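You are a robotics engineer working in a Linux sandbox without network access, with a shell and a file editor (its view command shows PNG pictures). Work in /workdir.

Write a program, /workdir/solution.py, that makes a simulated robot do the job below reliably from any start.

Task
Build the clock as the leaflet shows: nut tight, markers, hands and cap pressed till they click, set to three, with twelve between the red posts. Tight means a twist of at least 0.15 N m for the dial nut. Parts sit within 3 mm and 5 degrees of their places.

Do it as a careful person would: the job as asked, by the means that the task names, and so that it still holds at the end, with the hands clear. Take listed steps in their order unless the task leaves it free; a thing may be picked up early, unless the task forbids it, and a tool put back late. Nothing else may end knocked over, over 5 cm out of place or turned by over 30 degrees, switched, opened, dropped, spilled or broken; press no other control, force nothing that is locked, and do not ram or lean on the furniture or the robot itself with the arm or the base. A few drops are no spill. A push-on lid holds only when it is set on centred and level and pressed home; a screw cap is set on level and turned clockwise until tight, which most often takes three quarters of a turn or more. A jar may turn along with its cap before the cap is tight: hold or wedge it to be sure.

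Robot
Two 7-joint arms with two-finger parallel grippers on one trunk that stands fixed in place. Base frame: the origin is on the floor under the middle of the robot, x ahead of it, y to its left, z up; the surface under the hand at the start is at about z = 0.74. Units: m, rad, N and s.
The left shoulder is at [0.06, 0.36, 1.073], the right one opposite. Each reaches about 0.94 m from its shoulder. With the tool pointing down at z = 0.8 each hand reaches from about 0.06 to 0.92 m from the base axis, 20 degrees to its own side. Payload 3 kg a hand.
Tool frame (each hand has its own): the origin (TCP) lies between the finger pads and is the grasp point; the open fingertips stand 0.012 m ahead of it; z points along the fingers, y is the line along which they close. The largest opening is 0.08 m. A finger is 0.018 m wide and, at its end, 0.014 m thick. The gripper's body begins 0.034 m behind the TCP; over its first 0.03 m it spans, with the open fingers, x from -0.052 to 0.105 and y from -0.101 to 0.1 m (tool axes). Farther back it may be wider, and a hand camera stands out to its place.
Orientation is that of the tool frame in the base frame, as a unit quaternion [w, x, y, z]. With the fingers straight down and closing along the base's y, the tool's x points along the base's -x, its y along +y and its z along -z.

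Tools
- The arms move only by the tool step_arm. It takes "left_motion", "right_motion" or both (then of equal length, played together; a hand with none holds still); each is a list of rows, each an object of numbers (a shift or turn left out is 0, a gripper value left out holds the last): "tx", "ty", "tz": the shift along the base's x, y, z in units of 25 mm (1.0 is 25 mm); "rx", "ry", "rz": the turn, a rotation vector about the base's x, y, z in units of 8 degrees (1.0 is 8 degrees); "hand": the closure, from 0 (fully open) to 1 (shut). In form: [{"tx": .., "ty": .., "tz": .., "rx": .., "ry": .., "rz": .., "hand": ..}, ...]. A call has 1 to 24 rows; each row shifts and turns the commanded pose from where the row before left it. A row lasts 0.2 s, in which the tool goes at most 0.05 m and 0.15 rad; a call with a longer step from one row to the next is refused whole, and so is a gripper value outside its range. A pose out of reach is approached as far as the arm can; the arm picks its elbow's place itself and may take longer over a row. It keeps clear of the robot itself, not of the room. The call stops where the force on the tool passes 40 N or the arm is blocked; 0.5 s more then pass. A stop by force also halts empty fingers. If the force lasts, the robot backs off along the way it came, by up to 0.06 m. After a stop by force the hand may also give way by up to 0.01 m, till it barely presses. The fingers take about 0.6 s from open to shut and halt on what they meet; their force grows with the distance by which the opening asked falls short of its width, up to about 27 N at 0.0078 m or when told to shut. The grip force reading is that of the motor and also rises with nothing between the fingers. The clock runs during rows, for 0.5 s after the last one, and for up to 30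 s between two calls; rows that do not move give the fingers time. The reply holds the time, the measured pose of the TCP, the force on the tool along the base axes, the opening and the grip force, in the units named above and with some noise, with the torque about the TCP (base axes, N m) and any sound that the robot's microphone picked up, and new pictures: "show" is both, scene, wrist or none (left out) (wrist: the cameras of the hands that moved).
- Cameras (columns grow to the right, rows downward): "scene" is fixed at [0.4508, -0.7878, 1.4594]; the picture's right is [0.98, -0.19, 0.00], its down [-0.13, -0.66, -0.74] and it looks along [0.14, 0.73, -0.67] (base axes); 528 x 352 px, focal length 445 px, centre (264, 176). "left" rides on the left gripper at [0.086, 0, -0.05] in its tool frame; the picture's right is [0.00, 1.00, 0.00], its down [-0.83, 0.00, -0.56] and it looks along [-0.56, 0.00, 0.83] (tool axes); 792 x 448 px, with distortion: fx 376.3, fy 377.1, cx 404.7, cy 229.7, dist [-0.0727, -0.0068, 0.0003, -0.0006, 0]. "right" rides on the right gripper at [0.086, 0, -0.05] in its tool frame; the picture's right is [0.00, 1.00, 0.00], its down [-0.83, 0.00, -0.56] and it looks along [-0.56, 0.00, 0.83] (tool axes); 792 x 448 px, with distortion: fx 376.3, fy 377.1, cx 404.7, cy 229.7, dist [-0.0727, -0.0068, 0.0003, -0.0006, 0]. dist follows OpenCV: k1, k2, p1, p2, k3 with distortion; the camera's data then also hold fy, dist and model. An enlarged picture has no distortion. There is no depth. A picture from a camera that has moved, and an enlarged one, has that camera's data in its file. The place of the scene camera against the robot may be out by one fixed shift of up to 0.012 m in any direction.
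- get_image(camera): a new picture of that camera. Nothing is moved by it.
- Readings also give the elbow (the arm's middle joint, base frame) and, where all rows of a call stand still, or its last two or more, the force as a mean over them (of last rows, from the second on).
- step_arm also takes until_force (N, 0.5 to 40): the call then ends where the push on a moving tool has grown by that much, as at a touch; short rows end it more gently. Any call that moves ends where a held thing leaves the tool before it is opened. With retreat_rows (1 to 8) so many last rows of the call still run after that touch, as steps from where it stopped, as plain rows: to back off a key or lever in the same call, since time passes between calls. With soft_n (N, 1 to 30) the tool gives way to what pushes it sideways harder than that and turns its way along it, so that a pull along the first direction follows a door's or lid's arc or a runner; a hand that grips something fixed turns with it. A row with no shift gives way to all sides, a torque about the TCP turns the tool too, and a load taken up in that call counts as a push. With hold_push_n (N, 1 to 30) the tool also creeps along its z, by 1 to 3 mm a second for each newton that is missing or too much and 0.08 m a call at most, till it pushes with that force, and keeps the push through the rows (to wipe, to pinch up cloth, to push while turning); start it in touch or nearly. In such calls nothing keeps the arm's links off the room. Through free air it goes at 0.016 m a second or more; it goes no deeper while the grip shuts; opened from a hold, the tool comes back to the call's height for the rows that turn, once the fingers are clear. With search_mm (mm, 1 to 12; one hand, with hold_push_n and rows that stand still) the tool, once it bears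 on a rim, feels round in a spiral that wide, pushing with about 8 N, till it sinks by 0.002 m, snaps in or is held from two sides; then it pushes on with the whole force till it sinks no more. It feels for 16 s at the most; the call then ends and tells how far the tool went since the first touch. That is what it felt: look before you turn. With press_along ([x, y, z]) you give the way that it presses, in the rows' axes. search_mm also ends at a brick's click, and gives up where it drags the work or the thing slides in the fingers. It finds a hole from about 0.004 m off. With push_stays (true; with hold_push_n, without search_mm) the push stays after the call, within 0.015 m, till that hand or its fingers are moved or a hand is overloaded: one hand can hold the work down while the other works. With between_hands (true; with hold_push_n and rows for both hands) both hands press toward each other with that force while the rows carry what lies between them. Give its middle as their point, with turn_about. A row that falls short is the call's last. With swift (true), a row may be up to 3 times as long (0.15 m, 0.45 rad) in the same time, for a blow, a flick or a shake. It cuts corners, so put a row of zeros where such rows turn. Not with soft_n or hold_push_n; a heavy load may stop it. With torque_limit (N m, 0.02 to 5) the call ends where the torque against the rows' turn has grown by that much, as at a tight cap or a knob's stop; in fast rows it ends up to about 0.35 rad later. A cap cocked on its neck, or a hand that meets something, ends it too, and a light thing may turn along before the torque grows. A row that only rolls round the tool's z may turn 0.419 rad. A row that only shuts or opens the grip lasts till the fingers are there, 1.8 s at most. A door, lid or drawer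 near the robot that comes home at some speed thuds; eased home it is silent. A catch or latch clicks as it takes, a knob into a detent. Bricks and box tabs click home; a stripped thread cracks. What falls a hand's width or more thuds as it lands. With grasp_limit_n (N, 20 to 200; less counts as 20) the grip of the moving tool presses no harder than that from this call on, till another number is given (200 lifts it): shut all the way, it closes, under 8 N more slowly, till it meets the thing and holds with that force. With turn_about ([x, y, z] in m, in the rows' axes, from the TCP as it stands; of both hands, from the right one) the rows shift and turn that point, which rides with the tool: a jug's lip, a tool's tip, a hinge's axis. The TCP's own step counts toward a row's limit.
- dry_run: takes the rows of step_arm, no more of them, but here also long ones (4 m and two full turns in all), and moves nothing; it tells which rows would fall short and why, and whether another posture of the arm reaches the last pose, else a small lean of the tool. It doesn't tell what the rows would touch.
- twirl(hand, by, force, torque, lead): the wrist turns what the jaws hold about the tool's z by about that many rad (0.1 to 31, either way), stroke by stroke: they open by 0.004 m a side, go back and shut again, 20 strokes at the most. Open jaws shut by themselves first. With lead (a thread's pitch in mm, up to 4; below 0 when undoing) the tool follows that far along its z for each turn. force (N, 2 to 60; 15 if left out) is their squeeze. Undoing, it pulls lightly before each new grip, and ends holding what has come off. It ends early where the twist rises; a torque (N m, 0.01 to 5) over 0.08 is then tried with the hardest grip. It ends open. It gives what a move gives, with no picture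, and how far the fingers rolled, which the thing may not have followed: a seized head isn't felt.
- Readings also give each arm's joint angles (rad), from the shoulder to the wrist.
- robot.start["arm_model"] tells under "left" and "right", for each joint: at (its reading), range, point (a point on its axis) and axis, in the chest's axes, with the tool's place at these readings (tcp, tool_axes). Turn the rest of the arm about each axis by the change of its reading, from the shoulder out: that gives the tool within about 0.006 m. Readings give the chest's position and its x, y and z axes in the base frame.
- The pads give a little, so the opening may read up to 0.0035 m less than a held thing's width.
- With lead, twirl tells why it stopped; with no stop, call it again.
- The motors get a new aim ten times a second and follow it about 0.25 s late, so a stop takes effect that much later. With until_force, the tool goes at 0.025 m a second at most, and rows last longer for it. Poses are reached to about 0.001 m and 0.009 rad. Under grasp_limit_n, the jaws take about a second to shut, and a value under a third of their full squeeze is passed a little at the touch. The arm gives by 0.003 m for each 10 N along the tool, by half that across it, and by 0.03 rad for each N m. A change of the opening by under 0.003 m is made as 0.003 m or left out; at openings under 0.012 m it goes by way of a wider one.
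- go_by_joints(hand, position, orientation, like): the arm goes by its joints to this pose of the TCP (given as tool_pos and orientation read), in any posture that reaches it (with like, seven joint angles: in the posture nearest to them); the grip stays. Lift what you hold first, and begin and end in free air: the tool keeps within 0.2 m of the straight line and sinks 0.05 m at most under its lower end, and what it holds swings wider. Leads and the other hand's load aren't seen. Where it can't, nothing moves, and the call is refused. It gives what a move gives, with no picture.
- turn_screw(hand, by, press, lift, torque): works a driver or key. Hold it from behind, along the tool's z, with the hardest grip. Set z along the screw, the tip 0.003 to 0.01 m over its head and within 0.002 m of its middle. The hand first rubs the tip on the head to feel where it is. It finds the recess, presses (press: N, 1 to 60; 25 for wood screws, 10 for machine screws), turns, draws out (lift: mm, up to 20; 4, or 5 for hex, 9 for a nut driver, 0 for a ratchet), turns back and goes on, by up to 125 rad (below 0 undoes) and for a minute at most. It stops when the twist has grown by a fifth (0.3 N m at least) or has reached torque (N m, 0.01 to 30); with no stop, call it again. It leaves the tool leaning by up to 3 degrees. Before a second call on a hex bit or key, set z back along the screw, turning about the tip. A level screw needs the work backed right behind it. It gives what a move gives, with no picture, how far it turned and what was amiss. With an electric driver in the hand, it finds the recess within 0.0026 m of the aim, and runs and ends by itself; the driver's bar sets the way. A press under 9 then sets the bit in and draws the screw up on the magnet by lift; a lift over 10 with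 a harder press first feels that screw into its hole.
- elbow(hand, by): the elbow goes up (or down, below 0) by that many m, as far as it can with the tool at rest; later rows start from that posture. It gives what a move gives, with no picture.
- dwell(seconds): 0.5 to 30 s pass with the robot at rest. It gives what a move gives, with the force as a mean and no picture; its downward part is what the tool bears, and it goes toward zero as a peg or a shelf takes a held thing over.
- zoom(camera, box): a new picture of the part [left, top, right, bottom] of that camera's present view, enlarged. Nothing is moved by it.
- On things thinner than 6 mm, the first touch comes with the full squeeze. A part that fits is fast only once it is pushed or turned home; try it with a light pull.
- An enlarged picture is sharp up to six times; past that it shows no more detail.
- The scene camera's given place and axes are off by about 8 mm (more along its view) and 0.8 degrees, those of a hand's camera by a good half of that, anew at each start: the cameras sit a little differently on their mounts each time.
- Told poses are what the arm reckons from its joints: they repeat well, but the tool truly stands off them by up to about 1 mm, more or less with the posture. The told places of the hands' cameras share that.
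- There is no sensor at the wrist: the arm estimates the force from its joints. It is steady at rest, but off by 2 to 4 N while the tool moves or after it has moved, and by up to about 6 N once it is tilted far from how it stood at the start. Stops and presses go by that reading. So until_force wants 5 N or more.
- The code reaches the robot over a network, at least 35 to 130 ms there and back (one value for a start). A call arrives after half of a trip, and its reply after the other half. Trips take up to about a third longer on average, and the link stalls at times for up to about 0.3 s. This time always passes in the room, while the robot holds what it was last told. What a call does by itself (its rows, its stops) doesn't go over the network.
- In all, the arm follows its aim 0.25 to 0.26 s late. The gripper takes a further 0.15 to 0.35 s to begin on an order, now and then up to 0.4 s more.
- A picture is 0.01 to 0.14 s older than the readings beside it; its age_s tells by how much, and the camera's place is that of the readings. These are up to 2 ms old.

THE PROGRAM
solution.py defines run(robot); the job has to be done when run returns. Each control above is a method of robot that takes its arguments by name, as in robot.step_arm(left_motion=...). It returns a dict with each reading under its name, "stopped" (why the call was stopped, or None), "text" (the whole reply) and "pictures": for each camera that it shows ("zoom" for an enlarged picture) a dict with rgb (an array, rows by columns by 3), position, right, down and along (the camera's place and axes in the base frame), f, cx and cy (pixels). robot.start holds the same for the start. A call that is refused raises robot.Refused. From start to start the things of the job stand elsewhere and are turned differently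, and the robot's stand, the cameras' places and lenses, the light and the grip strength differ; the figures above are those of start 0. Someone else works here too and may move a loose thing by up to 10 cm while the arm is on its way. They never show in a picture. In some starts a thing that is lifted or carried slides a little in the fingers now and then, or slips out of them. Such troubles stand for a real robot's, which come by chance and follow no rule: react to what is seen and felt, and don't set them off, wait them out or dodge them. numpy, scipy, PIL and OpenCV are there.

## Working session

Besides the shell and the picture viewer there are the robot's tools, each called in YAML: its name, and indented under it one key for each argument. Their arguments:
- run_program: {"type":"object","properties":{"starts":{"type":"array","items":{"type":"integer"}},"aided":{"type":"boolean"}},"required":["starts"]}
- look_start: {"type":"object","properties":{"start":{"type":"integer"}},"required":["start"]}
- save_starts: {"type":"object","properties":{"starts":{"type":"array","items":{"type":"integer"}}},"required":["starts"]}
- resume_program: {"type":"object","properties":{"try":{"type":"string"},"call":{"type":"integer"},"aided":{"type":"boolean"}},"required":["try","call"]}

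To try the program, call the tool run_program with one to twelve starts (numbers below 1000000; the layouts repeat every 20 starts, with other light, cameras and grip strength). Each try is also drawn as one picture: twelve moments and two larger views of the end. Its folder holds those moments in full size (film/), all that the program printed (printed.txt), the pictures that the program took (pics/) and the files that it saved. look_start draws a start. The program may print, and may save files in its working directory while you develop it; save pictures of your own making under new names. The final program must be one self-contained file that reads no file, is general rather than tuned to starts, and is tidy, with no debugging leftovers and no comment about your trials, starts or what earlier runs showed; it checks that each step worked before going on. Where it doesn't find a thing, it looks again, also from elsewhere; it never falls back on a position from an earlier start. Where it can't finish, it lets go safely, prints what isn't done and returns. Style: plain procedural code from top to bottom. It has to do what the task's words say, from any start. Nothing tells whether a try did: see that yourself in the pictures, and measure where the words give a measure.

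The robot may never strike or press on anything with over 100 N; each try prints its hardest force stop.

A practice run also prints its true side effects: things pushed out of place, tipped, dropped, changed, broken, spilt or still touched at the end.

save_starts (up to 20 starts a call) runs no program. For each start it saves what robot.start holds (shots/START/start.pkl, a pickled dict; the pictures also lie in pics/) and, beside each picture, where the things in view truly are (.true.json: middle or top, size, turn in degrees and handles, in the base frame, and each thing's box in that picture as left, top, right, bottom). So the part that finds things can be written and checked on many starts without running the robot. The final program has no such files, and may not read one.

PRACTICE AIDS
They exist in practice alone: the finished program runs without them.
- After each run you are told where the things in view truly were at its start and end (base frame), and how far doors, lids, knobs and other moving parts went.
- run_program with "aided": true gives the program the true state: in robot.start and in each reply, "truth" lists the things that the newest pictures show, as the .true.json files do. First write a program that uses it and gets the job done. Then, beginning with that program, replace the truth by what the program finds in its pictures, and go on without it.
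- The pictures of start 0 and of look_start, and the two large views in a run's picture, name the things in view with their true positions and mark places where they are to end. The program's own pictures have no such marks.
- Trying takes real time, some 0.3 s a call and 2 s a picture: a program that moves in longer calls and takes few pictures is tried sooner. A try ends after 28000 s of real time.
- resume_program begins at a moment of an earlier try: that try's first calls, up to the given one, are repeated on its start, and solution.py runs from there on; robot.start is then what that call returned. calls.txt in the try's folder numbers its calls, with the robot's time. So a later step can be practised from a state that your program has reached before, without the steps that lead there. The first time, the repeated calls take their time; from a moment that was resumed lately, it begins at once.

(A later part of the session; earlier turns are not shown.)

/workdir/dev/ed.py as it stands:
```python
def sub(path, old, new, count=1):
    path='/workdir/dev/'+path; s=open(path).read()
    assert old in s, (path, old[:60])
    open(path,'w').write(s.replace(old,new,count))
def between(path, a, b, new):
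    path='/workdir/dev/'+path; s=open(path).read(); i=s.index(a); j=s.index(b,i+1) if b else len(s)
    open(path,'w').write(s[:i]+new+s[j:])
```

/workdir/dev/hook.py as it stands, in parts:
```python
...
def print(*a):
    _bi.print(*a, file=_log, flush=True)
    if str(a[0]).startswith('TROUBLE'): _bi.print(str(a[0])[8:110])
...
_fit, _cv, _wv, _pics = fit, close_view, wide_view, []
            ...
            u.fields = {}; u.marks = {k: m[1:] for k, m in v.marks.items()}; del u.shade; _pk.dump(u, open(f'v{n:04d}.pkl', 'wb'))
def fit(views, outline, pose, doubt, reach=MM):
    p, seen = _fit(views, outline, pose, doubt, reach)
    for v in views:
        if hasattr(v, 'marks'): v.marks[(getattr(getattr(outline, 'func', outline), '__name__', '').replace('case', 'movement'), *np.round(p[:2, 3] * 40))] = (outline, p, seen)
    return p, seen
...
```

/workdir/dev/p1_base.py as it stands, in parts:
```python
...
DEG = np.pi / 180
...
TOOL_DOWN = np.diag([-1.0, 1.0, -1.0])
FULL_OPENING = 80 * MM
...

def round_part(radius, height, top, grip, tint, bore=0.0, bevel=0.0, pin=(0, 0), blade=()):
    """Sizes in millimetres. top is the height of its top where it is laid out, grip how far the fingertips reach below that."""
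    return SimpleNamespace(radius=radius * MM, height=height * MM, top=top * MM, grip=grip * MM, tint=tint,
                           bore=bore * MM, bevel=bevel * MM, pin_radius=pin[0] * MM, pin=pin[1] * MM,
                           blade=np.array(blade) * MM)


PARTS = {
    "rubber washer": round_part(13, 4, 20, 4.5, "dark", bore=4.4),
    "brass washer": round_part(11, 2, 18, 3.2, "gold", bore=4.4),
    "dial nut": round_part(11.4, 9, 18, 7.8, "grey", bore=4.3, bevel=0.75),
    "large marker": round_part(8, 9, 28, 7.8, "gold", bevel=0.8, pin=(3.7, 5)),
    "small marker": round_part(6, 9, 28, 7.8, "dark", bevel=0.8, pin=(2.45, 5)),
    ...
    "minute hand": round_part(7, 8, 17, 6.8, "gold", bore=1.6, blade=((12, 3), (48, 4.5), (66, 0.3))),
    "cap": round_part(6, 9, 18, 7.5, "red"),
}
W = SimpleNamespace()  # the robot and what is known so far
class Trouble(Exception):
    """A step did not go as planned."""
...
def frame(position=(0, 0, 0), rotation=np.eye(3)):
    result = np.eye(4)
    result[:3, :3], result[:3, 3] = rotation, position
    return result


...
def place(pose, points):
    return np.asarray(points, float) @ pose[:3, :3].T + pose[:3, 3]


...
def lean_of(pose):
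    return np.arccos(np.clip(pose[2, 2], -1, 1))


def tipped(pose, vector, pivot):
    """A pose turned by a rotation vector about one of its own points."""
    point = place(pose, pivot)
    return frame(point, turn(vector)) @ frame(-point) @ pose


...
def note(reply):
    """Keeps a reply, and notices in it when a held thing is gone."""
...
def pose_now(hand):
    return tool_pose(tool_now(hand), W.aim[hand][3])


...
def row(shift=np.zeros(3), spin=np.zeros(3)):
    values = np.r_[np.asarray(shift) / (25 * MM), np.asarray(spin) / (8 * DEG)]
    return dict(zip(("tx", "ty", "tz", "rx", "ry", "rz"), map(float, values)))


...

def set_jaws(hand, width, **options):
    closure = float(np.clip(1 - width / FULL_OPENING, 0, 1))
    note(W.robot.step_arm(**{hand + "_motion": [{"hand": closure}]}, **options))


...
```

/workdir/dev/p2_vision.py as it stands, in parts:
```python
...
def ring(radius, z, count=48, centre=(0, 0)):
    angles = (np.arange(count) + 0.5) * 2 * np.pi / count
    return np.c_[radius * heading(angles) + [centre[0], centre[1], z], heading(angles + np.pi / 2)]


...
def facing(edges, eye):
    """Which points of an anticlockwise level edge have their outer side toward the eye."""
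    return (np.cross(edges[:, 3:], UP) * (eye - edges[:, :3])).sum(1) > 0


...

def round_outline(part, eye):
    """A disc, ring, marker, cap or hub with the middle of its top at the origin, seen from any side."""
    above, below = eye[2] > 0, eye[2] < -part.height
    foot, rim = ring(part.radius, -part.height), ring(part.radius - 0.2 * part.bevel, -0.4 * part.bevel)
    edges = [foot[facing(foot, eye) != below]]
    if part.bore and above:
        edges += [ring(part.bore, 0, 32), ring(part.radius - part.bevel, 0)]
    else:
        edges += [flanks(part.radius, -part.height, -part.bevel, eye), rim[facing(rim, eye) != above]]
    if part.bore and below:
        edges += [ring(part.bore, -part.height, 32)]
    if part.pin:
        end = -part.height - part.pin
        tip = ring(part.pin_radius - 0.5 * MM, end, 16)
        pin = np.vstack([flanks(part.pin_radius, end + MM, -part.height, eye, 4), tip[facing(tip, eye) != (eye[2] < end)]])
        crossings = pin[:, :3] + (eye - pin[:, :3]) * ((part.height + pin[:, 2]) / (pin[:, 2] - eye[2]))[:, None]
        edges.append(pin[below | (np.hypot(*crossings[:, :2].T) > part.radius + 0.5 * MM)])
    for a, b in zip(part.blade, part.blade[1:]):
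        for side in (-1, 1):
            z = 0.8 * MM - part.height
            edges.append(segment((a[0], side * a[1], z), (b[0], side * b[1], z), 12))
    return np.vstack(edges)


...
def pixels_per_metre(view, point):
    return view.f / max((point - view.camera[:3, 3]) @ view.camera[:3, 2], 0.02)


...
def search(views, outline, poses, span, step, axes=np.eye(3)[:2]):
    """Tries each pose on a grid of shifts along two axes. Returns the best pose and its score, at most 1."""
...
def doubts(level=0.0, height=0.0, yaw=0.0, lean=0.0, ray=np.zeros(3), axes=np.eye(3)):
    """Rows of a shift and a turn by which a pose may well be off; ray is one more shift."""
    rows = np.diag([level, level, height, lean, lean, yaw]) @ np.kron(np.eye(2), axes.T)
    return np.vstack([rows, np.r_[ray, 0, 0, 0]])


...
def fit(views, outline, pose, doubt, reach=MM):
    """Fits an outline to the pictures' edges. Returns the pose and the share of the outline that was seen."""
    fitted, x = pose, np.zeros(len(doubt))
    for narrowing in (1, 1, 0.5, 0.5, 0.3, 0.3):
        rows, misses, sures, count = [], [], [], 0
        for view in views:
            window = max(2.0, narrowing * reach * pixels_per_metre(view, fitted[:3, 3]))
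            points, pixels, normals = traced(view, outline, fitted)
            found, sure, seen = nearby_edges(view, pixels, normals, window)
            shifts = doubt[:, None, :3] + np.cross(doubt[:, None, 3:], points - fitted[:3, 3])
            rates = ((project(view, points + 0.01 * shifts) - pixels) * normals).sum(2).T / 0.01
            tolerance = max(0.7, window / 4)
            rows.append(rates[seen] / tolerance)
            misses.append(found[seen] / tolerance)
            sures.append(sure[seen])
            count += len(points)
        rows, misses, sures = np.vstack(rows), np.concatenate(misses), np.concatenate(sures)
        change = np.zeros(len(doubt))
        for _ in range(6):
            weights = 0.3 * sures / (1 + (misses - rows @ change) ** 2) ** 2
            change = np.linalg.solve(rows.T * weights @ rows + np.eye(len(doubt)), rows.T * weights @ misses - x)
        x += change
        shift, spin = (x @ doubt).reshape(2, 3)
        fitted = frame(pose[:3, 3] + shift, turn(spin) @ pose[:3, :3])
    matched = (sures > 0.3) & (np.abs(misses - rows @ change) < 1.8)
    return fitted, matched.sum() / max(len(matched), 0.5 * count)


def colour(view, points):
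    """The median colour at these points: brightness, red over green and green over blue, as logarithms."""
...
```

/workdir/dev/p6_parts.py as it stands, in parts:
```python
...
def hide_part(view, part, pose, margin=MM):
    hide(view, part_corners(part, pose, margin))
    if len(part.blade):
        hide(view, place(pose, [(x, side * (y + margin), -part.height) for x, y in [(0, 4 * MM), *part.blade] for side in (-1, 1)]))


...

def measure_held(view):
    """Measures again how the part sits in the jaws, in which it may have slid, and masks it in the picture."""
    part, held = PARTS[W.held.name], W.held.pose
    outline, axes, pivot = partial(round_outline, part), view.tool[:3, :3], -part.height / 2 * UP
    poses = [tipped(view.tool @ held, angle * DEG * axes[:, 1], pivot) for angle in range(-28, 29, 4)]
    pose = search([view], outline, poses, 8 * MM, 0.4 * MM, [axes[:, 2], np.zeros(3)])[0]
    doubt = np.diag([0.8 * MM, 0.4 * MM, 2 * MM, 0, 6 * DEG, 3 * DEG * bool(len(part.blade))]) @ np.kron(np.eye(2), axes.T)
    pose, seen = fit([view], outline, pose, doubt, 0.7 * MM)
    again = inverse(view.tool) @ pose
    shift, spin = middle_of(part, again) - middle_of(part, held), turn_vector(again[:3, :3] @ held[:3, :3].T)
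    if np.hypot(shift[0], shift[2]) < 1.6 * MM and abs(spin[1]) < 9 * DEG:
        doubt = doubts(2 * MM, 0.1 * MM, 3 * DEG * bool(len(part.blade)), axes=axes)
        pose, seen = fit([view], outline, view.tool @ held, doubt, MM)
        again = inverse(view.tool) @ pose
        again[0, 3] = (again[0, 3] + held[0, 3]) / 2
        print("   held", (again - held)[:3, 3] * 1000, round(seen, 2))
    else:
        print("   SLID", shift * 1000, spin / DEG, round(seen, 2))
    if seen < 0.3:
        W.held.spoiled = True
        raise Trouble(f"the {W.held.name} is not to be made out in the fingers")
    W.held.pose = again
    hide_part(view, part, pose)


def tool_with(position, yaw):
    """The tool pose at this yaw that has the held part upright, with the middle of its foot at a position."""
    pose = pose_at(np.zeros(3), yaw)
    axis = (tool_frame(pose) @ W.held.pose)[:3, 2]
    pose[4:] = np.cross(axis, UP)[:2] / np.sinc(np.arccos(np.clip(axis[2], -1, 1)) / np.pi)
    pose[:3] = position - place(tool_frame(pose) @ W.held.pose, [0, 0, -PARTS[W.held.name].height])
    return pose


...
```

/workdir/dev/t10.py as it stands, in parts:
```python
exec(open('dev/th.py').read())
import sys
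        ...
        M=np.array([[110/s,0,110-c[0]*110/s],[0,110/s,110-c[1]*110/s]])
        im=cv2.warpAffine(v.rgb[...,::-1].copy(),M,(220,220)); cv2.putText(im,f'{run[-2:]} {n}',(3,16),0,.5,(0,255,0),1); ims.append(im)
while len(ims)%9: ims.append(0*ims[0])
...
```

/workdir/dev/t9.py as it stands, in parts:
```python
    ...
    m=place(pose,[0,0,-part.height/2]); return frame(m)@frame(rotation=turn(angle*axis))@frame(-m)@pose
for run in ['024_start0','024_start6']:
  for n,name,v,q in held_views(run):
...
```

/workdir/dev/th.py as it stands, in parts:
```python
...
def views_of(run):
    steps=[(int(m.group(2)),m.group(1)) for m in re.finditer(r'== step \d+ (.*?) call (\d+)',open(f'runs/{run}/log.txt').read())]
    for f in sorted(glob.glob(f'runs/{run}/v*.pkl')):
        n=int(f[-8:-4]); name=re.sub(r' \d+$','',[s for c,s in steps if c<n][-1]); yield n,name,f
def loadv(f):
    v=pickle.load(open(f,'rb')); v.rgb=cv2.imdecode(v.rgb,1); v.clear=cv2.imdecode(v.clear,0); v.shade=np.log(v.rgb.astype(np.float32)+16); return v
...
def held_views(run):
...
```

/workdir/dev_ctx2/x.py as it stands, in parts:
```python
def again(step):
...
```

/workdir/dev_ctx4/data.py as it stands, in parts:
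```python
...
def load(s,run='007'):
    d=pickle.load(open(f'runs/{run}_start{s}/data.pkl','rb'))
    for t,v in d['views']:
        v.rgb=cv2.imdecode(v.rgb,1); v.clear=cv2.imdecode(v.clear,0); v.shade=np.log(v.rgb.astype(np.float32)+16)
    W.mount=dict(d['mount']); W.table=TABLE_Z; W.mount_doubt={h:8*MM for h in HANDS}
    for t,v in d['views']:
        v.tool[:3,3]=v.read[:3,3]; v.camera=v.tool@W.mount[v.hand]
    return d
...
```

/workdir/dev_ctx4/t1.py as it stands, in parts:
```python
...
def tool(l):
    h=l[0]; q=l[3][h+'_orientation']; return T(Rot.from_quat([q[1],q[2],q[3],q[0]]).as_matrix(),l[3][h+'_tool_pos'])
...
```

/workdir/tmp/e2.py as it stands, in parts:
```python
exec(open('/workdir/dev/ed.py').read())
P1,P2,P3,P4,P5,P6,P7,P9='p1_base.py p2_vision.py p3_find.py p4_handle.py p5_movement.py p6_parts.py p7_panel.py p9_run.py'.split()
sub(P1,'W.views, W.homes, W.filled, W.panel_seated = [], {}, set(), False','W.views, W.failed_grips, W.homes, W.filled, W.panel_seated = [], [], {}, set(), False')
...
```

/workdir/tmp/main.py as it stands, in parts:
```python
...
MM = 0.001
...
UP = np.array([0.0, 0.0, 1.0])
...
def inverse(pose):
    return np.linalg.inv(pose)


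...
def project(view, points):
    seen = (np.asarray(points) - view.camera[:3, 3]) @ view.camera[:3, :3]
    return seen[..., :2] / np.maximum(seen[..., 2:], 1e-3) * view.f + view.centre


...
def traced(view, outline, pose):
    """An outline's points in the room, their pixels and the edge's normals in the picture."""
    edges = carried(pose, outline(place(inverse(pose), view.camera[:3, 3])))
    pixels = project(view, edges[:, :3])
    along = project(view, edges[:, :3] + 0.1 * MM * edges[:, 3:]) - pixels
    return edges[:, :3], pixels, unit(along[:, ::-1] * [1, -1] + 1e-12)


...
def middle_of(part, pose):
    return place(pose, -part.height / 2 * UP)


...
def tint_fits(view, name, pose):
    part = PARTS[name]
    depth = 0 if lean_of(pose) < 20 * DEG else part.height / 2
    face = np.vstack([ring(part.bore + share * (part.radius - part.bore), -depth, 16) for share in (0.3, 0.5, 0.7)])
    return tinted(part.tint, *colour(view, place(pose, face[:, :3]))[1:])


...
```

View /workdir/tmp/a.png

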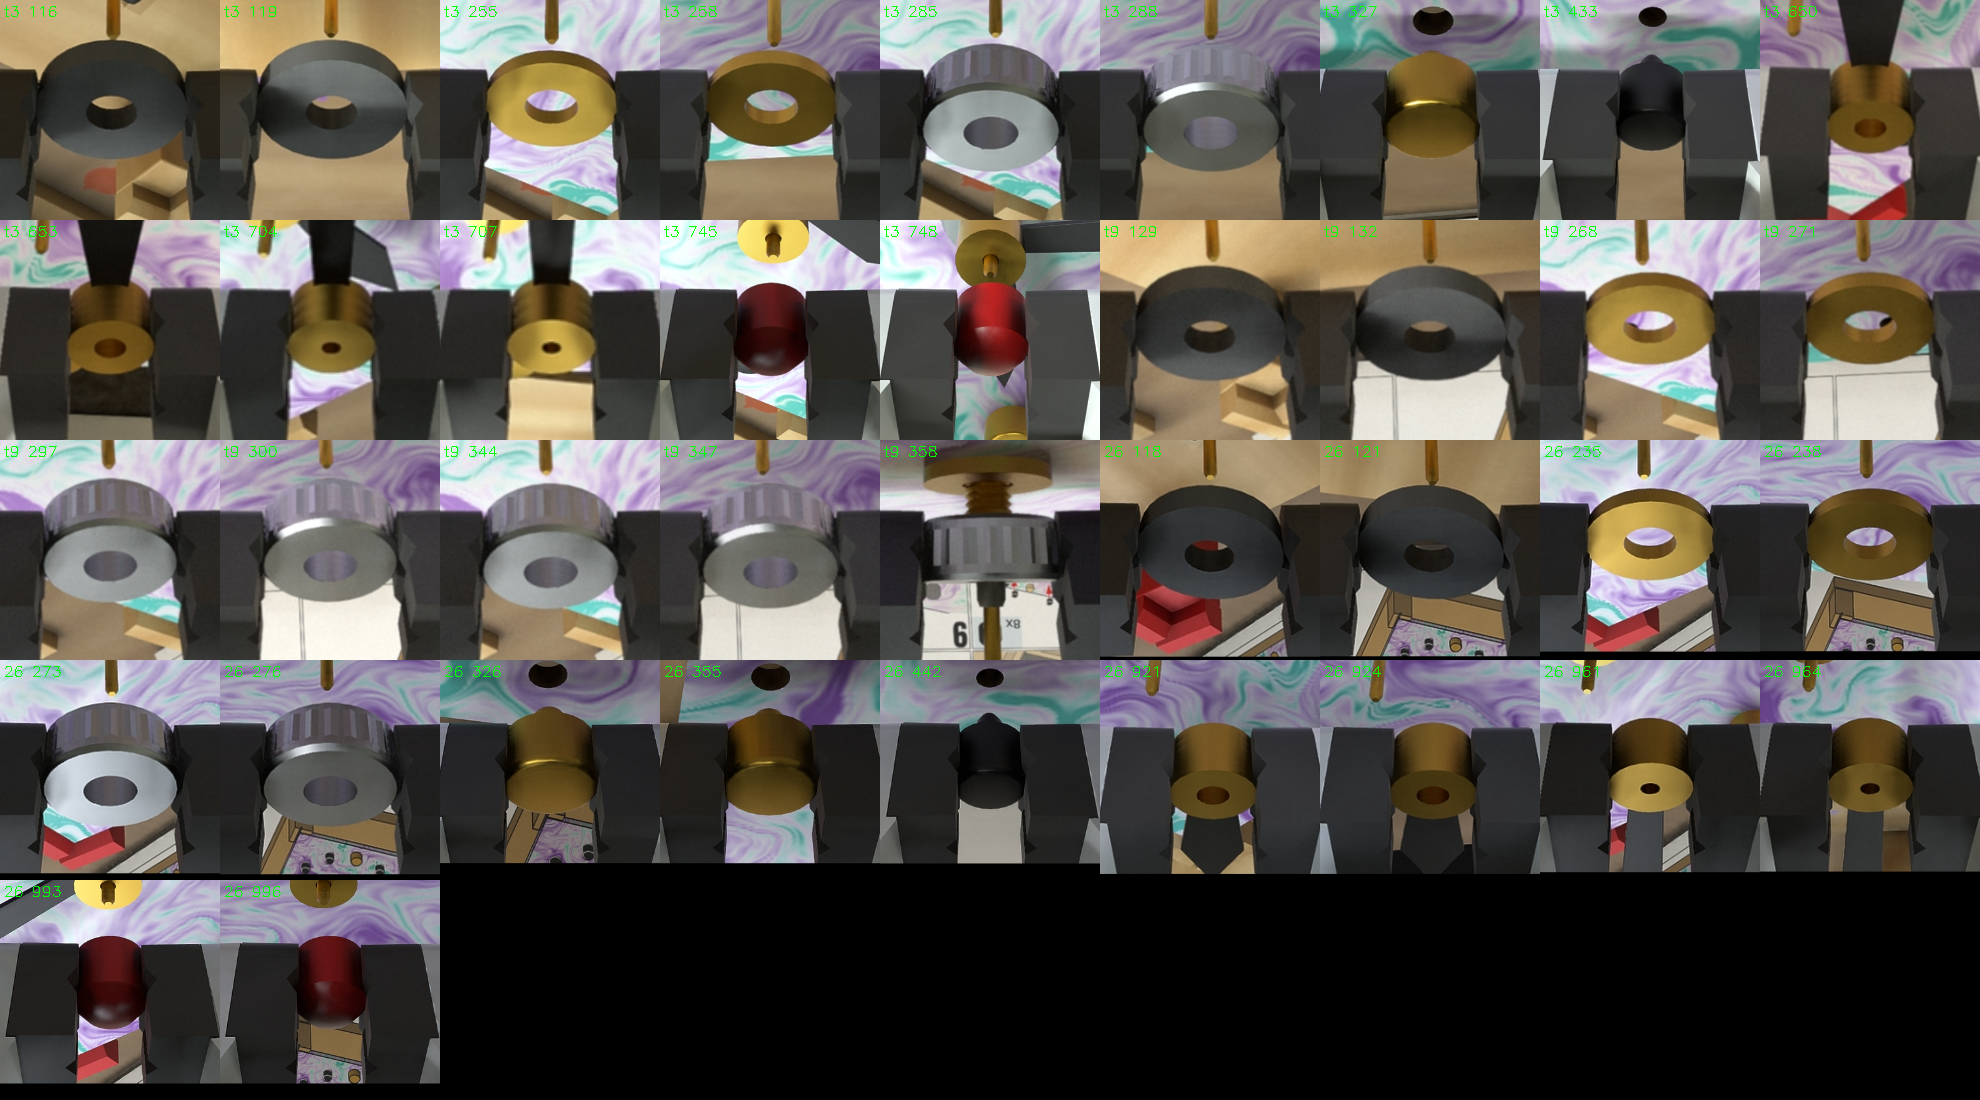

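```bash
cd /workdir && cat > tmp/e.py <<'EOF'
exec(open('/workdir/dev/ed.py').read())
sub('p2_vision.py','''def round_outline(part, eye):''','''def rounded_rim(part, eye):
    """Where a part's rounded top stands against the background."""
    edges = ring(1, 0)
    slopes = np.arctan(-(edges[:, :3] @ eye) / (eye[2] + 1e-9))[:, None]
    edges[:, :3] = edges[:, :3] * (part.radius + part.bevel * (np.cos(slopes) - 1)) + part.bevel * (np.sin(slopes) - 1) * UP
    return edges[slopes[:, 0] > 0]


def round_outline(part, eye):''')
sub('p2_vision.py','''    foot, rim = ring(part.radius, -part.height), ring(part.radius - 0.2 * part.bevel, -0.4 * part.bevel)
''','''    foot = ring(part.radius, -part.height)
''')
sub('p2_vision.py','''rim[facing(rim, eye) != above]]''','''rounded_rim(part, eye)]''')
EOF
python3 tmp/e.py
cat > dev/t11.py <<'EOF'
exec(open('dev/th.py').read())
items=[];ims=[]
for run in ('025_start3','025_start26','024_start0','024_start6'):
    vs=[]
    for n,name,f in views_of(run):
        if name!='cap': continue
        v=loadv(f)
        for k,(p,seen) in v.marks.items():
            q=inverse(v.tool)@p
            if k[0]=='round_outline' and seen>.3:
                print(run,n,np.round(q[:3,3]*1000,1),round(seen,2), np.round(p[:3,3]*1000,1))
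                c=project(v,p[:3,3]-4*MM*UP); s=pixels_per_metre(v,p[:3,3])*10*MM
                M=np.array([[150/s,0,150-c[0]*150/s],[0,150/s,150-c[1]*150/s]])
                im=cv2.warpAffine(v.rgb[...,::-1].copy(),M,(300,300)); cv2.putText(im,f'{run[-2:]} {n}',(3,16),0,.5,(0,255,0),1); ims.append(im)
while len(ims)%6: ims.append(0*ims[0])
cv2.imwrite('tmp/a.png',np.vstack([np.hstack(ims[i:i+6]) for i in range(0,len(ims),6)]))
EOF
python3 dev/t11.py; python3 - <<'EOF'
import json,glob
for f in glob.glob('/workdir/shots/3/pics/*.true.json'):
    d=json.load(open(f))
    for t in (d if isinstance(d,list) else d.get('things',d)):
        if any(k in t['name'] for k in ('cap','marker','nut')): print({k:v for k,v in t.items() if k!='box'})
EOF
```

```text
025_start3 732 [  1.5   0.2 121.4] 0.89 [715.1 107.4 758.9]
025_start3 735 [ 1.3  0.  32.1] 0.89 [715.1 107.4 758.9]
025_start3 745 [1.5 0.  3.6] 0.33 [635.3 -60.8 856.3]
025_start3 748 [-0.4  0.1  4.2] 0.57 [638.5 -62.4 854.6]
025_start26 980 [ -1.1   0.3 123.8] 1.0 [510.2  60.  756.7]
025_start26 983 [ 0.3 -0.  33.2] 1.0 [510.2  60.  756.7]
025_start26 993 [ 0.1 -0.1  5.3] 0.5 [ 518.2 -106.   855.5]
025_start26 996 [ 0.1 -0.1  5.3] 0.5 [ 518.5 -104.8  855.9]
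024_start0 788 [  0.6  -1.2 121.7] 0.99 [672.6  54.9 757.9]
024_start0 791 [ 0.1  0.1 32.8] 0.99 [672.6  54.9 757.9]
024_start0 801 [-0.5 -0.1  4.5] 0.53 [ 660.  -116.1  853.6]
024_start0 804 [-0.5 -0.1  4.5] 0.5 [ 660.1 -115.6  853.2]
024_start6 946 [  0.1   0.4 121.4] 0.88 [510.2  60.3 758.1]
024_start6 949 [ 0.8  0.1 32. ] 0.88 [510.2  60.3 758.1]
024_start6 959 [-0.7  0.3  5.1] 0.5 [ 511.6 -103.2  853. ]
024_start6 962 [-0.7  0.3  5.1] 0.6 [ 511.2 -102.6  853.2]
024_start6 972 [-0.7  0.3  5.1] 0.47 [ 510.8 -102.9  853.5]
024_start6 975 [-0.7  0.3  5.1] 0.5 [ 511.1 -102.9  853.4]
{'name': 'dial nut', 'centre': [0.714, 0.152, 0.753], 'size': [0.023, 0.022, 0.009], 'yaw': -89.0, 'tilt': 0, 'foot_top_z': [0.749, 0.758]}
{'name': 'large marker', 'centre': [0.558, 0.259, 0.761], 'size': [0.016, 0.016, 0.014], 'yaw': -89.0, 'tilt': 0, 'foot_top_z': [0.753, 0.768]}
{'name': 'small marker', 'centre': [0.602, 0.259, 0.761], 'size': [0.012, 0.012, 0.014], 'yaw': -89.0, 'tilt': 0, 'foot_top_z': [0.753, 0.768]}
{'name': 'small marker', 'centre': [0.603, 0.213, 0.761], 'size': [0.012, 0.012, 0.014], 'yaw': -89.0, 'tilt': 0, 'foot_top_z': [0.753, 0.768]}
{'name': 'large marker', 'centre': [0.559, 0.213, 0.761], 'size': [0.016, 0.016, 0.014], 'yaw': -89.0, 'tilt': 0, 'foot_top_z': [0.753, 0.768]}
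{'name': 'small marker', 'centre': [0.603, 0.167, 0.761], 'size': [0.012, 0.012, 0.014], 'yaw': -89.0, 'tilt': 0, 'foot_top_z': [0.753, 0.768]}
{'name': 'small marker', 'centre': [0.604, 0.121, 0.761], 'size': [0.012, 0.012, 0.014], 'yaw': -89.0, 'tilt': 0, 'foot_top_z': [0.753, 0.768]}
{'name': 'large marker', 'centre': [0.559, 0.167, 0.761], 'size': [0.016, 0.016, 0.014], 'yaw': -89.0, 'tilt': 0, 'foot_top_z': [0.753, 0.768]}
{'name': 'small marker', 'centre': [0.646, 0.26, 0.761], 'size': [0.012, 0.012, 0.014], 'yaw': -89.0, 'tilt': 0, 'foot_top_z': [0.753, 0.768]}
{'name': 'small marker', 'centre': [0.647, 0.214, 0.761], 'size': [0.012, 0.012, 0.014], 'yaw': -89.0, 'tilt': 0, 'foot_top_z': [0.753, 0.768]}
{'name': 'large marker', 'centre': [0.56, 0.121, 0.761], 'size': [0.016, 0.016, 0.014], 'yaw': -89.0, 'tilt': 0, 'foot_top_z': [0.753, 0.768]}
{'name': 'dial nut', 'centre': [0.714, 0.152, 0.753], 'size': [0.023, 0.022, 0.009], 'yaw': -89.0, 'tilt': 0, 'foot_top_z': [0.749, 0.758]}
{'name': 'large marker', 'centre': [0.558, 0.259, 0.761], 'size': [0.016, 0.016, 0.014], 'yaw': -89.0, 'tilt': 0, 'foot_top_z': [0.753, 0.768]}
{'name': 'small marker', 'centre': [0.602, 0.259, 0.761], 'size': [0.012, 0.012, 0.014], 'yaw': -89.0, 'tilt': 0, 'foot_top_z': [0.753, 0.768]}
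{'name': 'small marker', 'centre': [0.603, 0.213, 0.761], 'size': [0.012, 0.012, 0.014], 'yaw': -89.0, 'tilt': 0, 'foot_top_z': [0.753, 0.768]}
{'name': 'large marker', 'centre': [0.559, 0.213, 0.761], 'size': [0.016, 0.016, 0.014], 'yaw': -89.0, 'tilt': 0, 'foot_top_z': [0.753, 0.768]}
{'name': 'small marker', 'centre': [0.603, 0.167, 0.761], 'size': [0.012, 0.012, 0.014], 'yaw': -89.0, 'tilt': 0, 'foot_top_z': [0.753, 0.768]}
{'name': 'small marker', 'centre': [0.604, 0.121, 0.761], 'size': [0.012, 0.012, 0.014], 'yaw': -89.0, 'tilt': 0, 'foot_top_z': [0.753, 0.768]}
{'name': 'large marker', 'centre': [0.559, 0.167, 0.761], 'size': [0.016, 0.016, 0.014], 'yaw': -89.0, 'tilt': 0, 'foot_top_z': [0.753, 0.768]}
{'name': 'small marker', 'centre': [0.646, 0.26, 0.761], 'size': [0.012, 0.012, 0.014], 'yaw': -89.0, 'tilt': 0, 'foot_top_z': [0.753, 0.768]}
{'name': 'small marker', 'centre': [0.647, 0.214, 0.761], 'size': [0.012, 0.012, 0.014], 'yaw': -89.0, 'tilt': 0, 'foot_top_z': [0.753, 0.768]}
{'name': 'large marker', 'centre': [0.56, 0.121, 0.761], 'size': [0.016, 0.016, 0.014], 'yaw': -89.0, 'tilt': 0, 'foot_top_z': [0.753, 0.768]}
{'name': 'dial nut', 'centre': [0.714, 0.152, 0.753], 'size': [0.023, 0.022, 0.009], 'yaw': -89.0, 'tilt': 0, 'foot_top_z': [0.749, 0.758]}
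{'name': 'large marker', 'centre': [0.558, 0.259, 0.761], 'size': [0.016, 0.016, 0.014], 'yaw': -89.0, 'tilt': 0, 'foot_top_z': [0.753, 0.768]}
{'name': 'small marker', 'centre': [0.602, 0.259, 0.761], 'size': [0.012, 0.012, 0.014], 'yaw': -89.0, 'tilt': 0, 'foot_top_z': [0.753, 0.768]}
{'name': 'small marker', 'centre': [0.603, 0.213, 0.761], 'size': [0.012, 0.012, 0.014], 'yaw': -89.0, 'tilt': 0, 'foot_top_z': [0.753, 0.768]}
{'name': 'large marker', 'centre': [0.559, 0.213, 0.761], 'size': [0.016, 0.016, 0.014], 'yaw': -89.0, 'tilt': 0, 'foot_top_z': [0.753, 0.768]}
{'name': 'small marker', 'centre': [0.603, 0.167, 0.761], 'size': [0.012, 0.012, 0.014], 'yaw': -89.0, 'tilt': 0, 'foot_top_z': [0.753, 0.768]}
{'name': 'small marker', 'centre': [0.604, 0.121, 0.761], 'size': [0.012, 0.012, 0.014], 'yaw': -89.0, 'tilt': 0, 'foot_top_z': [0.753, 0.768]}
{'name': 'large marker', 'centre': [0.559, 0.167, 0.761], 'size': [0.016, 0.016, 0.014], 'yaw': -89.0, 'tilt': 0, 'foot_top_z': [0.753, 0.768]}
{'name': 'small marker', 'centre': [0.646, 0.26, 0.761], 'size': [0.012, 0.012, 0.014], 'yaw': -89.0, 'tilt': 0, 'foot_top_z': [0.753, 0.768]}
{'name': 'small marker', 'centre': [0.647, 0.214, 0.761], 'size': [0.012, 0.012, 0.014], 'yaw': -89.0, 'tilt': 0, 'foot_top_z': [0.753, 0.768]}
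{'name': 'large marker', 'centre': [0.56, 0.121, 0.761], 'size': [0.016, 0.016, 0.014], 'yaw': -89.0, 'tilt': 0, 'foot_top_z': [0.753, 0.768]}
```

View /workdir/tmp/a.png

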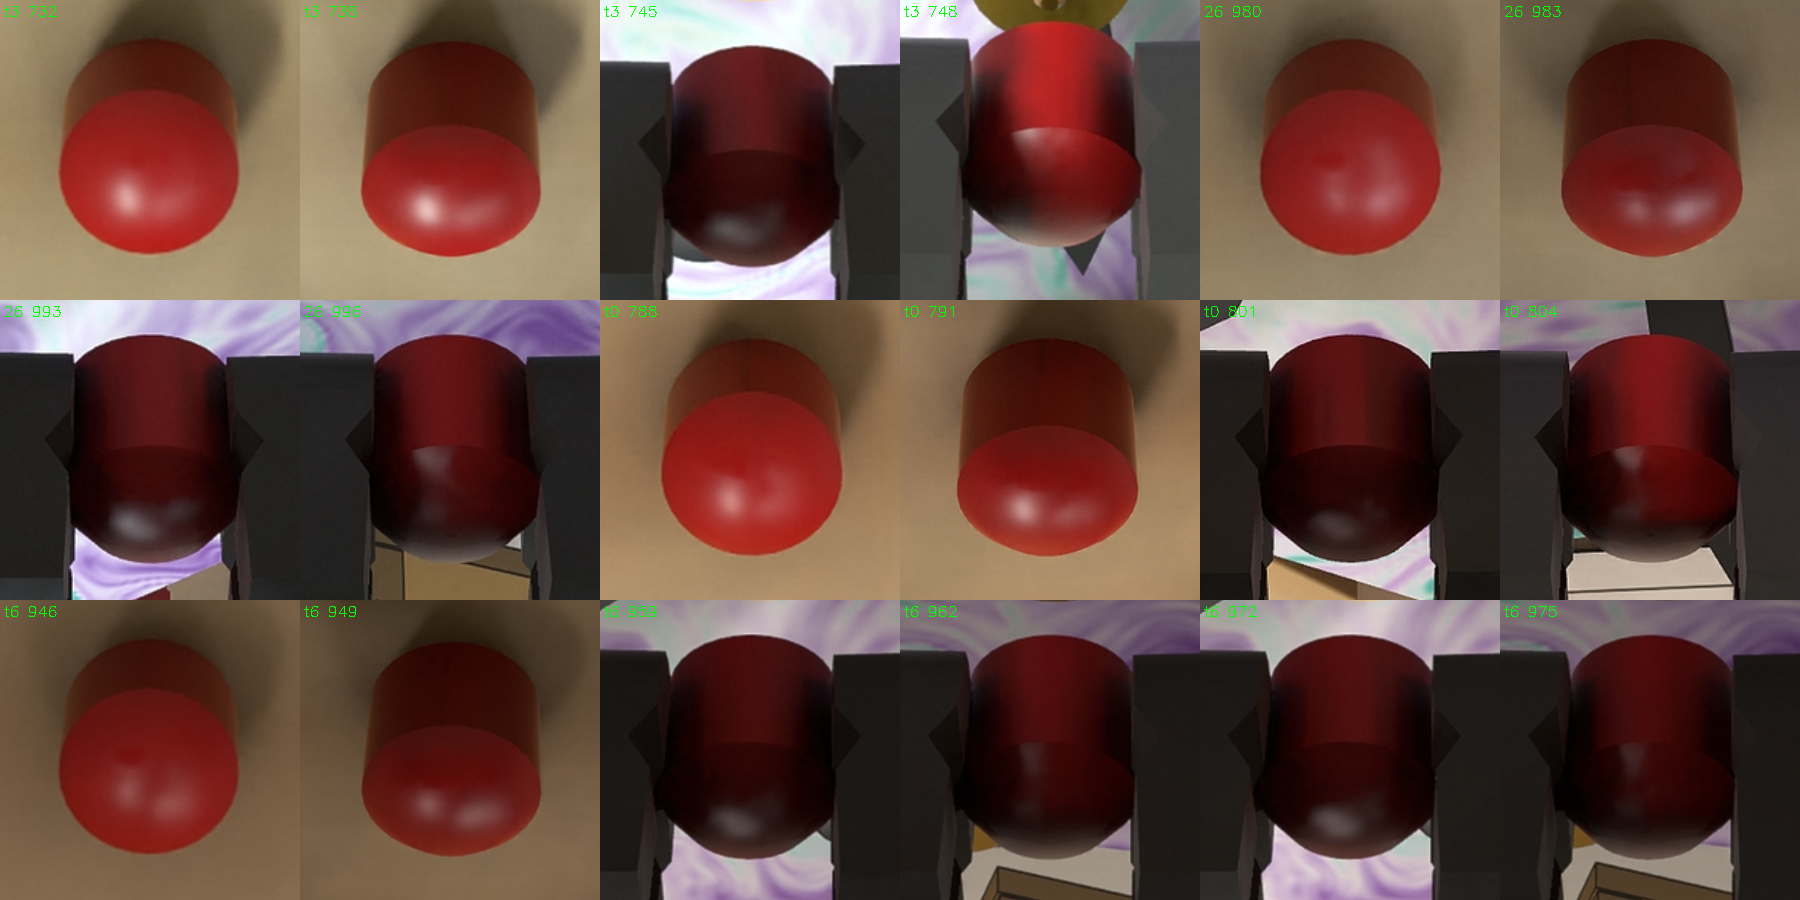

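```bash
cd /workdir && cat > tmp/e.py <<'EOF'
exec(open('/workdir/dev/ed.py').read())
between('p2_vision.py','def rounded_rim','def round_outline','''def rounded_rim(part, eye):
    """Where a part's bevelled or domed top stands against the background."""
    curve = (part.radius ** 2 + part.dome ** 2) / (2 * part.dome) if part.dome else part.bevel
    least = np.arccos(part.radius / curve) if part.dome else 0.0
    edges = ring(1, 0)
    slopes = np.arctan(-(edges[:, :3] @ eye) / (eye[2] + 1e-9))
    normals = np.maximum(slopes, least)[:, None]
    edges[:, :3] *= part.radius + curve * (np.cos(normals) - np.cos(least))
    edges[:, 2:3] = part.dome + curve * (np.sin(normals) - 1)
    return edges[slopes > 0]


''')
sub('p1_base.py','bore=0.0, bevel=0.0, pin','bore=0.0, bevel=0.0, dome=0.0, pin')
sub('p1_base.py','''bore=bore * MM, bevel=bevel * MM, pin_radius=pin[0] * MM, pin=pin[1] * MM,
                           blade=np.array(blade) * MM)''','''bore=bore * MM, bevel=bevel * MM, dome=dome * MM, pin_radius=pin[0] * MM,
                           pin=pin[1] * MM, blade=np.array(blade) * MM)''')
sub('p1_base.py','7.5, "red")','7.5, "red", dome=3)')
sub('p2_vision.py','def fit(views, outline, pose, doubt, reach=MM):','def fit(views, outline, pose, doubt, reach=MM, in_view=0.5):')
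sub('p2_vision.py','max(len(matched), 0.5 * count)','max(len(matched), in_view * count)')
sub('hook.py','def fit(views, outline, pose, doubt, reach=MM):\n    p, seen = _fit(views, outline, pose, doubt, reach)','def fit(views, outline, pose, doubt, reach=MM, in_view=0.5):\n    p, seen = _fit(views, outline, pose, doubt, reach, in_view)')
sub('p1_base.py','''def set_jaws(hand, width, **options):
    closure = float(np.clip(1 - width / FULL_OPENING, 0, 1))
    note(W.robot.step_arm(**{hand + "_motion": [{"hand": closure}]}, **options))
''','''def set_jaws(hand, width):
    """A stop by force halts the fingers, so the order is then given again."""
    closure = float(np.clip(1 - width / FULL_OPENING, 0, 1))
    for _ in range(3):
        if not note(W.robot.step_arm(**{hand + "_motion": [{"hand": closure}]}))["stopped"]:
            return
        W.aim[hand] = pose_now(hand)
''')
between('p6_parts.py','def measure_held','def tool_with','''def fit_held(view, part, expected):
    """A held part's pose near the expected one, and the share of its outline that was seen."""
    outline, axes = partial(round_outline, part), view.tool[:3, :3]
    doubt = doubts(2 * MM, 0.1 * MM, 3 * DEG * bool(len(part.blade)), axes=axes)
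    return fit([view], outline, expected, doubt, MM, 0.3)


def fit_slid(view, part, expected, tips):
    """The same for a part that has slid along the fingers and may have tipped by one of these angles."""
    outline, axes = partial(round_outline, part), view.tool[:3, :3]
    poses = [frame(slide * axes[:, 2]) @ tipped(expected, tip * axes[:, 1], -part.height / 2 * UP)
             for tip in tips for slide in np.arange(-3 * MM, 9 * MM, 0.4 * MM)]
    pose = search([view], outline, poses, 0.4 * MM, 0.4 * MM, [axes[:, 1], np.zeros(3)])[0]
    doubt = [0.3 * MM, 0.4 * MM, 2 * MM, 0, 5 * DEG * (len(tips) > 1), 3 * DEG * bool(len(part.blade))]
    return fit([view], outline, pose, np.diag(doubt) @ np.kron(np.eye(2), axes.T), 0.7 * MM, 0.3)


def measure_held(view):
    """Measures again how the part sits in the jaws, and masks it in the picture."""
    name, expected = W.held.name, view.tool @ W.held.pose
    part = PARTS[name]
    pose, seen = fit_held(view, part, expected)
    pose[:3, 3] -= view.tool[:3, 0] * ((pose - expected)[:3, 3] @ view.tool[:3, 0]) / 2
    print("   held", (inverse(view.tool) @ pose - W.held.pose)[:3, 3] * 1000, round(seen, 2))
    for tips, margin in (([0.0], 0.15), (np.arange(-24, 25, 4) * DEG, 0.2)):
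        if seen < 0.7:
            slid, slid_seen = fit_slid(view, part, expected, tips)
            print("   SLID?", view.tool[:3, :3].T @ (middle_of(part, slid) - middle_of(part, expected)) * 1000, round(lean_of(slid) / DEG), round(slid_seen, 2))
            if slid_seen > max(seen + margin, 0.6):
                pose, seen = slid, slid_seen
    if seen < 0.4 or not tint_fits(view, name, pose):
        W.held.spoiled = True
        raise Trouble(f"the {name} is not to be made out in the fingers")
    W.held.pose = inverse(view.tool) @ pose
    hide_part(view, part, pose)


''')
EOF
python3 tmp/e.py
cat > dev/t9.py <<'EOF'
exec(open('dev/th.py').read())
import collections
R=collections.defaultdict(list)
for run in sys.argv[1:]:
    for n,name,v,q in held_views(run):
        part=PARTS[name]
        if lean_of(v.tool@q)>8*DEG: q[:3,:3]=TOOL_DOWN.T if not len(part.blade) else q[:3,:3]
        e=v.tool@q
        p,s=main.fit_held(v,part,e); row=[s,tint_fits(v,name,p)]
        for d in (1.5,3,5):
            e2=frame(-d*MM*v.tool[:3,2])@p
            s2=main.fit_held(v,part,e2)[1]; p3,s3=main.fit_slid(v,part,e2,[0.]); row+=[s2,s3,np.linalg.norm((p3-p)[:3,3])*1000]
        p4,s4=main.fit_slid(v,part,p,np.arange(-24,25,4)*DEG); row+=[s4,lean_of(p4)/DEG]
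        R[name].append(row)
        if s<.7 or not row[1] or max(row[4],row[7],row[10])>.6: print(run,n,name,np.round(row,2),np.round(colour(v,place(p,ring(part.bore+.5*(part.radius-part.bore),0,16)[:,:3])),2))
for k,r in R.items(): print(k,len(r),np.round(np.min(r,0),2),np.round(np.median(r,0),2),np.round(np.max(r,0),2),sep='\n   ')
EOF
time python3 dev/t9.py 025_start3 025_start9 025_start26 024_start0 024_start6
```

```text
025_start3 379 large marker [0.62 1.   0.08 0.69 0.09 0.04 0.69 0.09 0.07 0.69 0.09 0.84 1.95] [4.21 0.21 0.8 ]
025_start3 407 large marker [0.64 1.   0.52 0.72 0.15 0.08 0.72 0.15 0.07 0.72 0.15 0.81 1.76] [4.22 0.21 0.8 ]
025_start3 745 cap [ 0.47  1.    0.    0.45  0.21  0.15  0.45  0.21  0.35  0.45  0.21  0.71 21.93] [3.55 0.94 0.04]
025_start9 300 dial nut [0.12 1.   0.25 0.62 6.21 0.16 0.62 6.2  0.1  0.25 1.54 0.75 0.9 ] [5.51 0.02 0.05]
025_start9 347 dial nut [0.01 1.   0.21 0.63 5.55 0.1  0.63 5.55 0.09 0.21 2.15 0.77 0.71] [5.45 0.02 0.05]
025_start26 118 rubber washer [0.59 1.   0.13 0.6  0.5  0.13 0.6  0.43 0.25 0.6  0.43 0.58 1.67] [ 4.22 -0.04 -0.03]
025_start26 121 rubber washer [0.55 1.   0.17 0.56 0.43 0.17 0.56 0.43 0.21 0.56 0.43 0.53 1.85] [ 4.17 -0.03 -0.02]
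025_start26 442 small marker [0.61 1.   0.48 0.79 0.24 0.04 0.79 0.24 0.04 0.79 0.24 0.7  1.01] [3.81 0.03 0.05]
025_start26 494 small marker [ 0.42  0.    0.15  0.37  1.13  0.15  0.19  2.14  0.3   0.19  2.14  0.27 12.55] [4.6  0.19 0.39]
025_start26 503 small marker [ 0.26  1.    0.44  0.82  7.03  0.35  0.37  2.82  0.36  0.37  2.82  0.66 12.33] [5.34 0.01 0.03]
025_start26 517 small marker [ 0.65  1.    0.39  0.68  0.66  0.37  0.68  0.66  0.34  0.68  0.66  0.52 20.2 ] [5.25 0.01 0.04]
025_start26 876 small marker [0.56 1.   0.3  0.52 0.53 0.08 0.52 0.54 0.12 0.52 0.54 0.74 3.98] [3.68 0.   0.06]
024_start0 456 large marker [0.59 1.   0.54 0.59 0.06 0.   0.59 0.07 0.07 0.59 0.07 0.7  1.87] [4.19 0.3  0.82]
024_start0 770 minute hand [0.7  1.   0.3  0.71 0.06 0.38 0.71 0.06 0.31 0.71 0.06 0.81 0.96] [4.24 0.26 0.74]
024_start6 488 large marker [0.62 1.   0.46 0.63 0.07 0.04 0.63 0.07 0.27 0.63 0.07 0.81 0.98] [3.92 0.28 0.79]
024_start6 514 small marker [ 0.28  1.    0.    0.66  3.01  0.    0.66  3.01  0.23  0.66  3.01  0.33 23.66] [4.6  0.09 0.1 ]
024_start6 535 small marker [0.26 1.   0.29 0.24 0.01 0.48 0.25 0.01 0.04 0.25 0.01 0.43 5.78] [3.53 0.07 0.08]
024_start6 878 hour hand [0.69 1.   0.11 0.69 0.05 0.18 0.69 0.05 0.09 0.69 0.05 0.8  0.72] [4.02 0.28 0.87]
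024_start6 930 minute hand [0.68 1.   0.27 0.68 0.05 0.31 0.68 0.05 0.23 0.68 0.05 0.82 0.93] [4.14 0.25 0.77]
024_start6 959 cap [ 0.57  1.    0.05  0.5   0.39  0.43  0.52  0.38  0.2   0.52  0.38  0.68 24.06] [3.39 0.74 0.03]
024_start6 962 cap [ 0.62  1.    0.25  0.45  0.39  0.33  0.55  0.37  0.    0.55  0.37  0.64 22.4 ] [3.43 0.84 0.06]
024_start6 972 cap [ 0.62  1.    0.    0.52  0.39  0.35  0.52  0.38  0.29  0.52  0.38  0.65 20.1 ] [3.4  0.81 0.04]
024_start6 975 cap [ 0.57  1.    0.6   0.55  0.38  0.32  0.55  0.38  0.05  0.55  0.38  0.68 22.25] [3.41 0.79 0.05]
rubber washer
   10
   [0.55 1.   0.07 0.56 0.02 0.04 0.56 0.01 0.1  0.56 0.01 0.53 0.02]
   [0.76 1.   0.11 0.76 0.06 0.11 0.77 0.06 0.18 0.77 0.06 0.73 0.67]
   [0.87 1.   0.2  0.89 0.5  0.26 0.89 0.43 0.25 0.89 0.43 0.87 1.85]
brass washer
   10
   [0.76 1.   0.22 0.77 0.02 0.06 0.77 0.02 0.05 0.77 0.02 0.77 0.04]
   [0.82 1.   0.29 0.82 0.06 0.1  0.82 0.06 0.17 0.82 0.06 0.82 0.17]
   [0.84 1.   0.35 0.84 0.31 0.35 0.85 0.31 0.23 0.85 0.31 0.84 0.51]
dial nut
   13
   [0.01 1.   0.16 0.62 0.02 0.   0.62 0.01 0.05 0.21 0.01 0.75 0.09]
   [0.81 1.   0.26 0.81 0.07 0.13 0.81 0.07 0.12 0.81 0.07 0.81 0.21]
   [0.86 1.   0.36 0.87 6.21 0.23 0.87 6.2  0.25 0.87 2.15 0.87 7.26]
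large marker
   16
   [0.59 1.   0.   0.59 0.01 0.   0.59 0.01 0.   0.59 0.01 0.7  0.04]
   [0.81 1.   0.29 0.82 0.08 0.07 0.8  0.09 0.08 0.8  0.09 0.83 0.34]
   [1.   1.   0.54 1.   0.29 0.31 1.   0.37 0.27 1.   0.37 1.   1.95]
small marker
   40
   [0.26 0.   0.   0.24 0.01 0.   0.19 0.01 0.   0.19 0.01 0.27 0.04]
   [0.84 1.   0.41 0.85 0.14 0.15 0.85 0.16 0.21 0.85 0.16 0.84 0.73]
   [ 0.93  1.    0.67  0.96  7.03  0.54  0.96  3.01  0.46  0.96  3.01  1.   23.66]
hour hand
   8
   [0.69 1.   0.11 0.69 0.05 0.15 0.69 0.05 0.04 0.69 0.05 0.8  0.29]
   [0.78 1.   0.33 0.78 0.09 0.22 0.78 0.08 0.12 0.78 0.08 0.83 0.5 ]
   [0.91 1.   0.55 0.91 0.13 0.52 0.91 0.13 0.5  0.91 0.13 0.91 0.81]
minute hand
   8
   [0.68 1.   0.23 0.68 0.02 0.31 0.68 0.03 0.23 0.68 0.03 0.73 0.14]
   [0.73 1.   0.3  0.73 0.05 0.33 0.73 0.06 0.3  0.73 0.06 0.8  0.84]
   [0.8  1.   0.63 0.8  0.08 0.51 0.8  0.08 0.46 0.8  0.08 0.87 2.31]
cap
   10
   [ 0.47  1.    0.    0.45  0.1   0.    0.45  0.09  0.    0.45  0.09  0.64 19.76]
   [ 0.69  1.    0.24  0.63  0.22  0.23  0.63  0.22  0.1   0.63  0.22  0.67 21.24]
   [ 1.    1.    0.62  1.    0.39  0.43  1.    0.38  0.4   1.    0.38  0.71 38.09]
real	0m38.412s
user	0m37.529s
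sys	0m0.431s
```

```bash
cd /workdir && cat > dev/t12.py <<'EOF'
exec(open('dev/th.py').read())
want={('025_start3',745),('025_start3',748),('025_start26',993),('024_start6',959),('024_start6',514),('024_start6',535),('025_start26',118),('025_start26',876),('024_start0',456),('025_start3',379)}
ims=[]
for run in sorted({r for r,_ in want}):
    for n,name,v,q in held_views(run):
        if (run,n) not in want: continue
        part=PARTS[name]
        if lean_of(v.tool@q)>8*DEG: q[:3,:3]=TOOL_DOWN.T
        p,s=main.fit_held(v,part,v.tool@q)
        if n==514: p,s=main.fit_slid(v,part,p,[0.])
        c=project(v,middle_of(part,p)); sc=pixels_per_metre(v,p[:3,3])*(part.radius+5*MM)
        M=np.array([[190/sc,0,190-c[0]*190/sc],[0,190/sc,190-c[1]*190/sc]])
        im=v.rgb[...,::-1].copy(); im=(255*(im/255.)**.6).astype('u1'); im[v.clear==0,0]=120
        im=cv2.warpAffine(im,M,(380,380))
        for px in traced(v,partial(round_outline,part),p)[1]: cv2.circle(im,tuple(int(a) for a in M@np.r_[px,1]),1,(0,255,255),-1)
        cv2.putText(im,f'{run[-2:]} {n} {s:.2f}',(3,16),0,.6,(0,255,0),1); ims.append(im)
while len(ims)%5: ims.append(0*ims[0])
cv2.imwrite('tmp/a.png',np.vstack([np.hstack(ims[i:i+5]) for i in range(0,len(ims),5)]))
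EOF
python3 dev/t12.py
```

```text
(no output)
```

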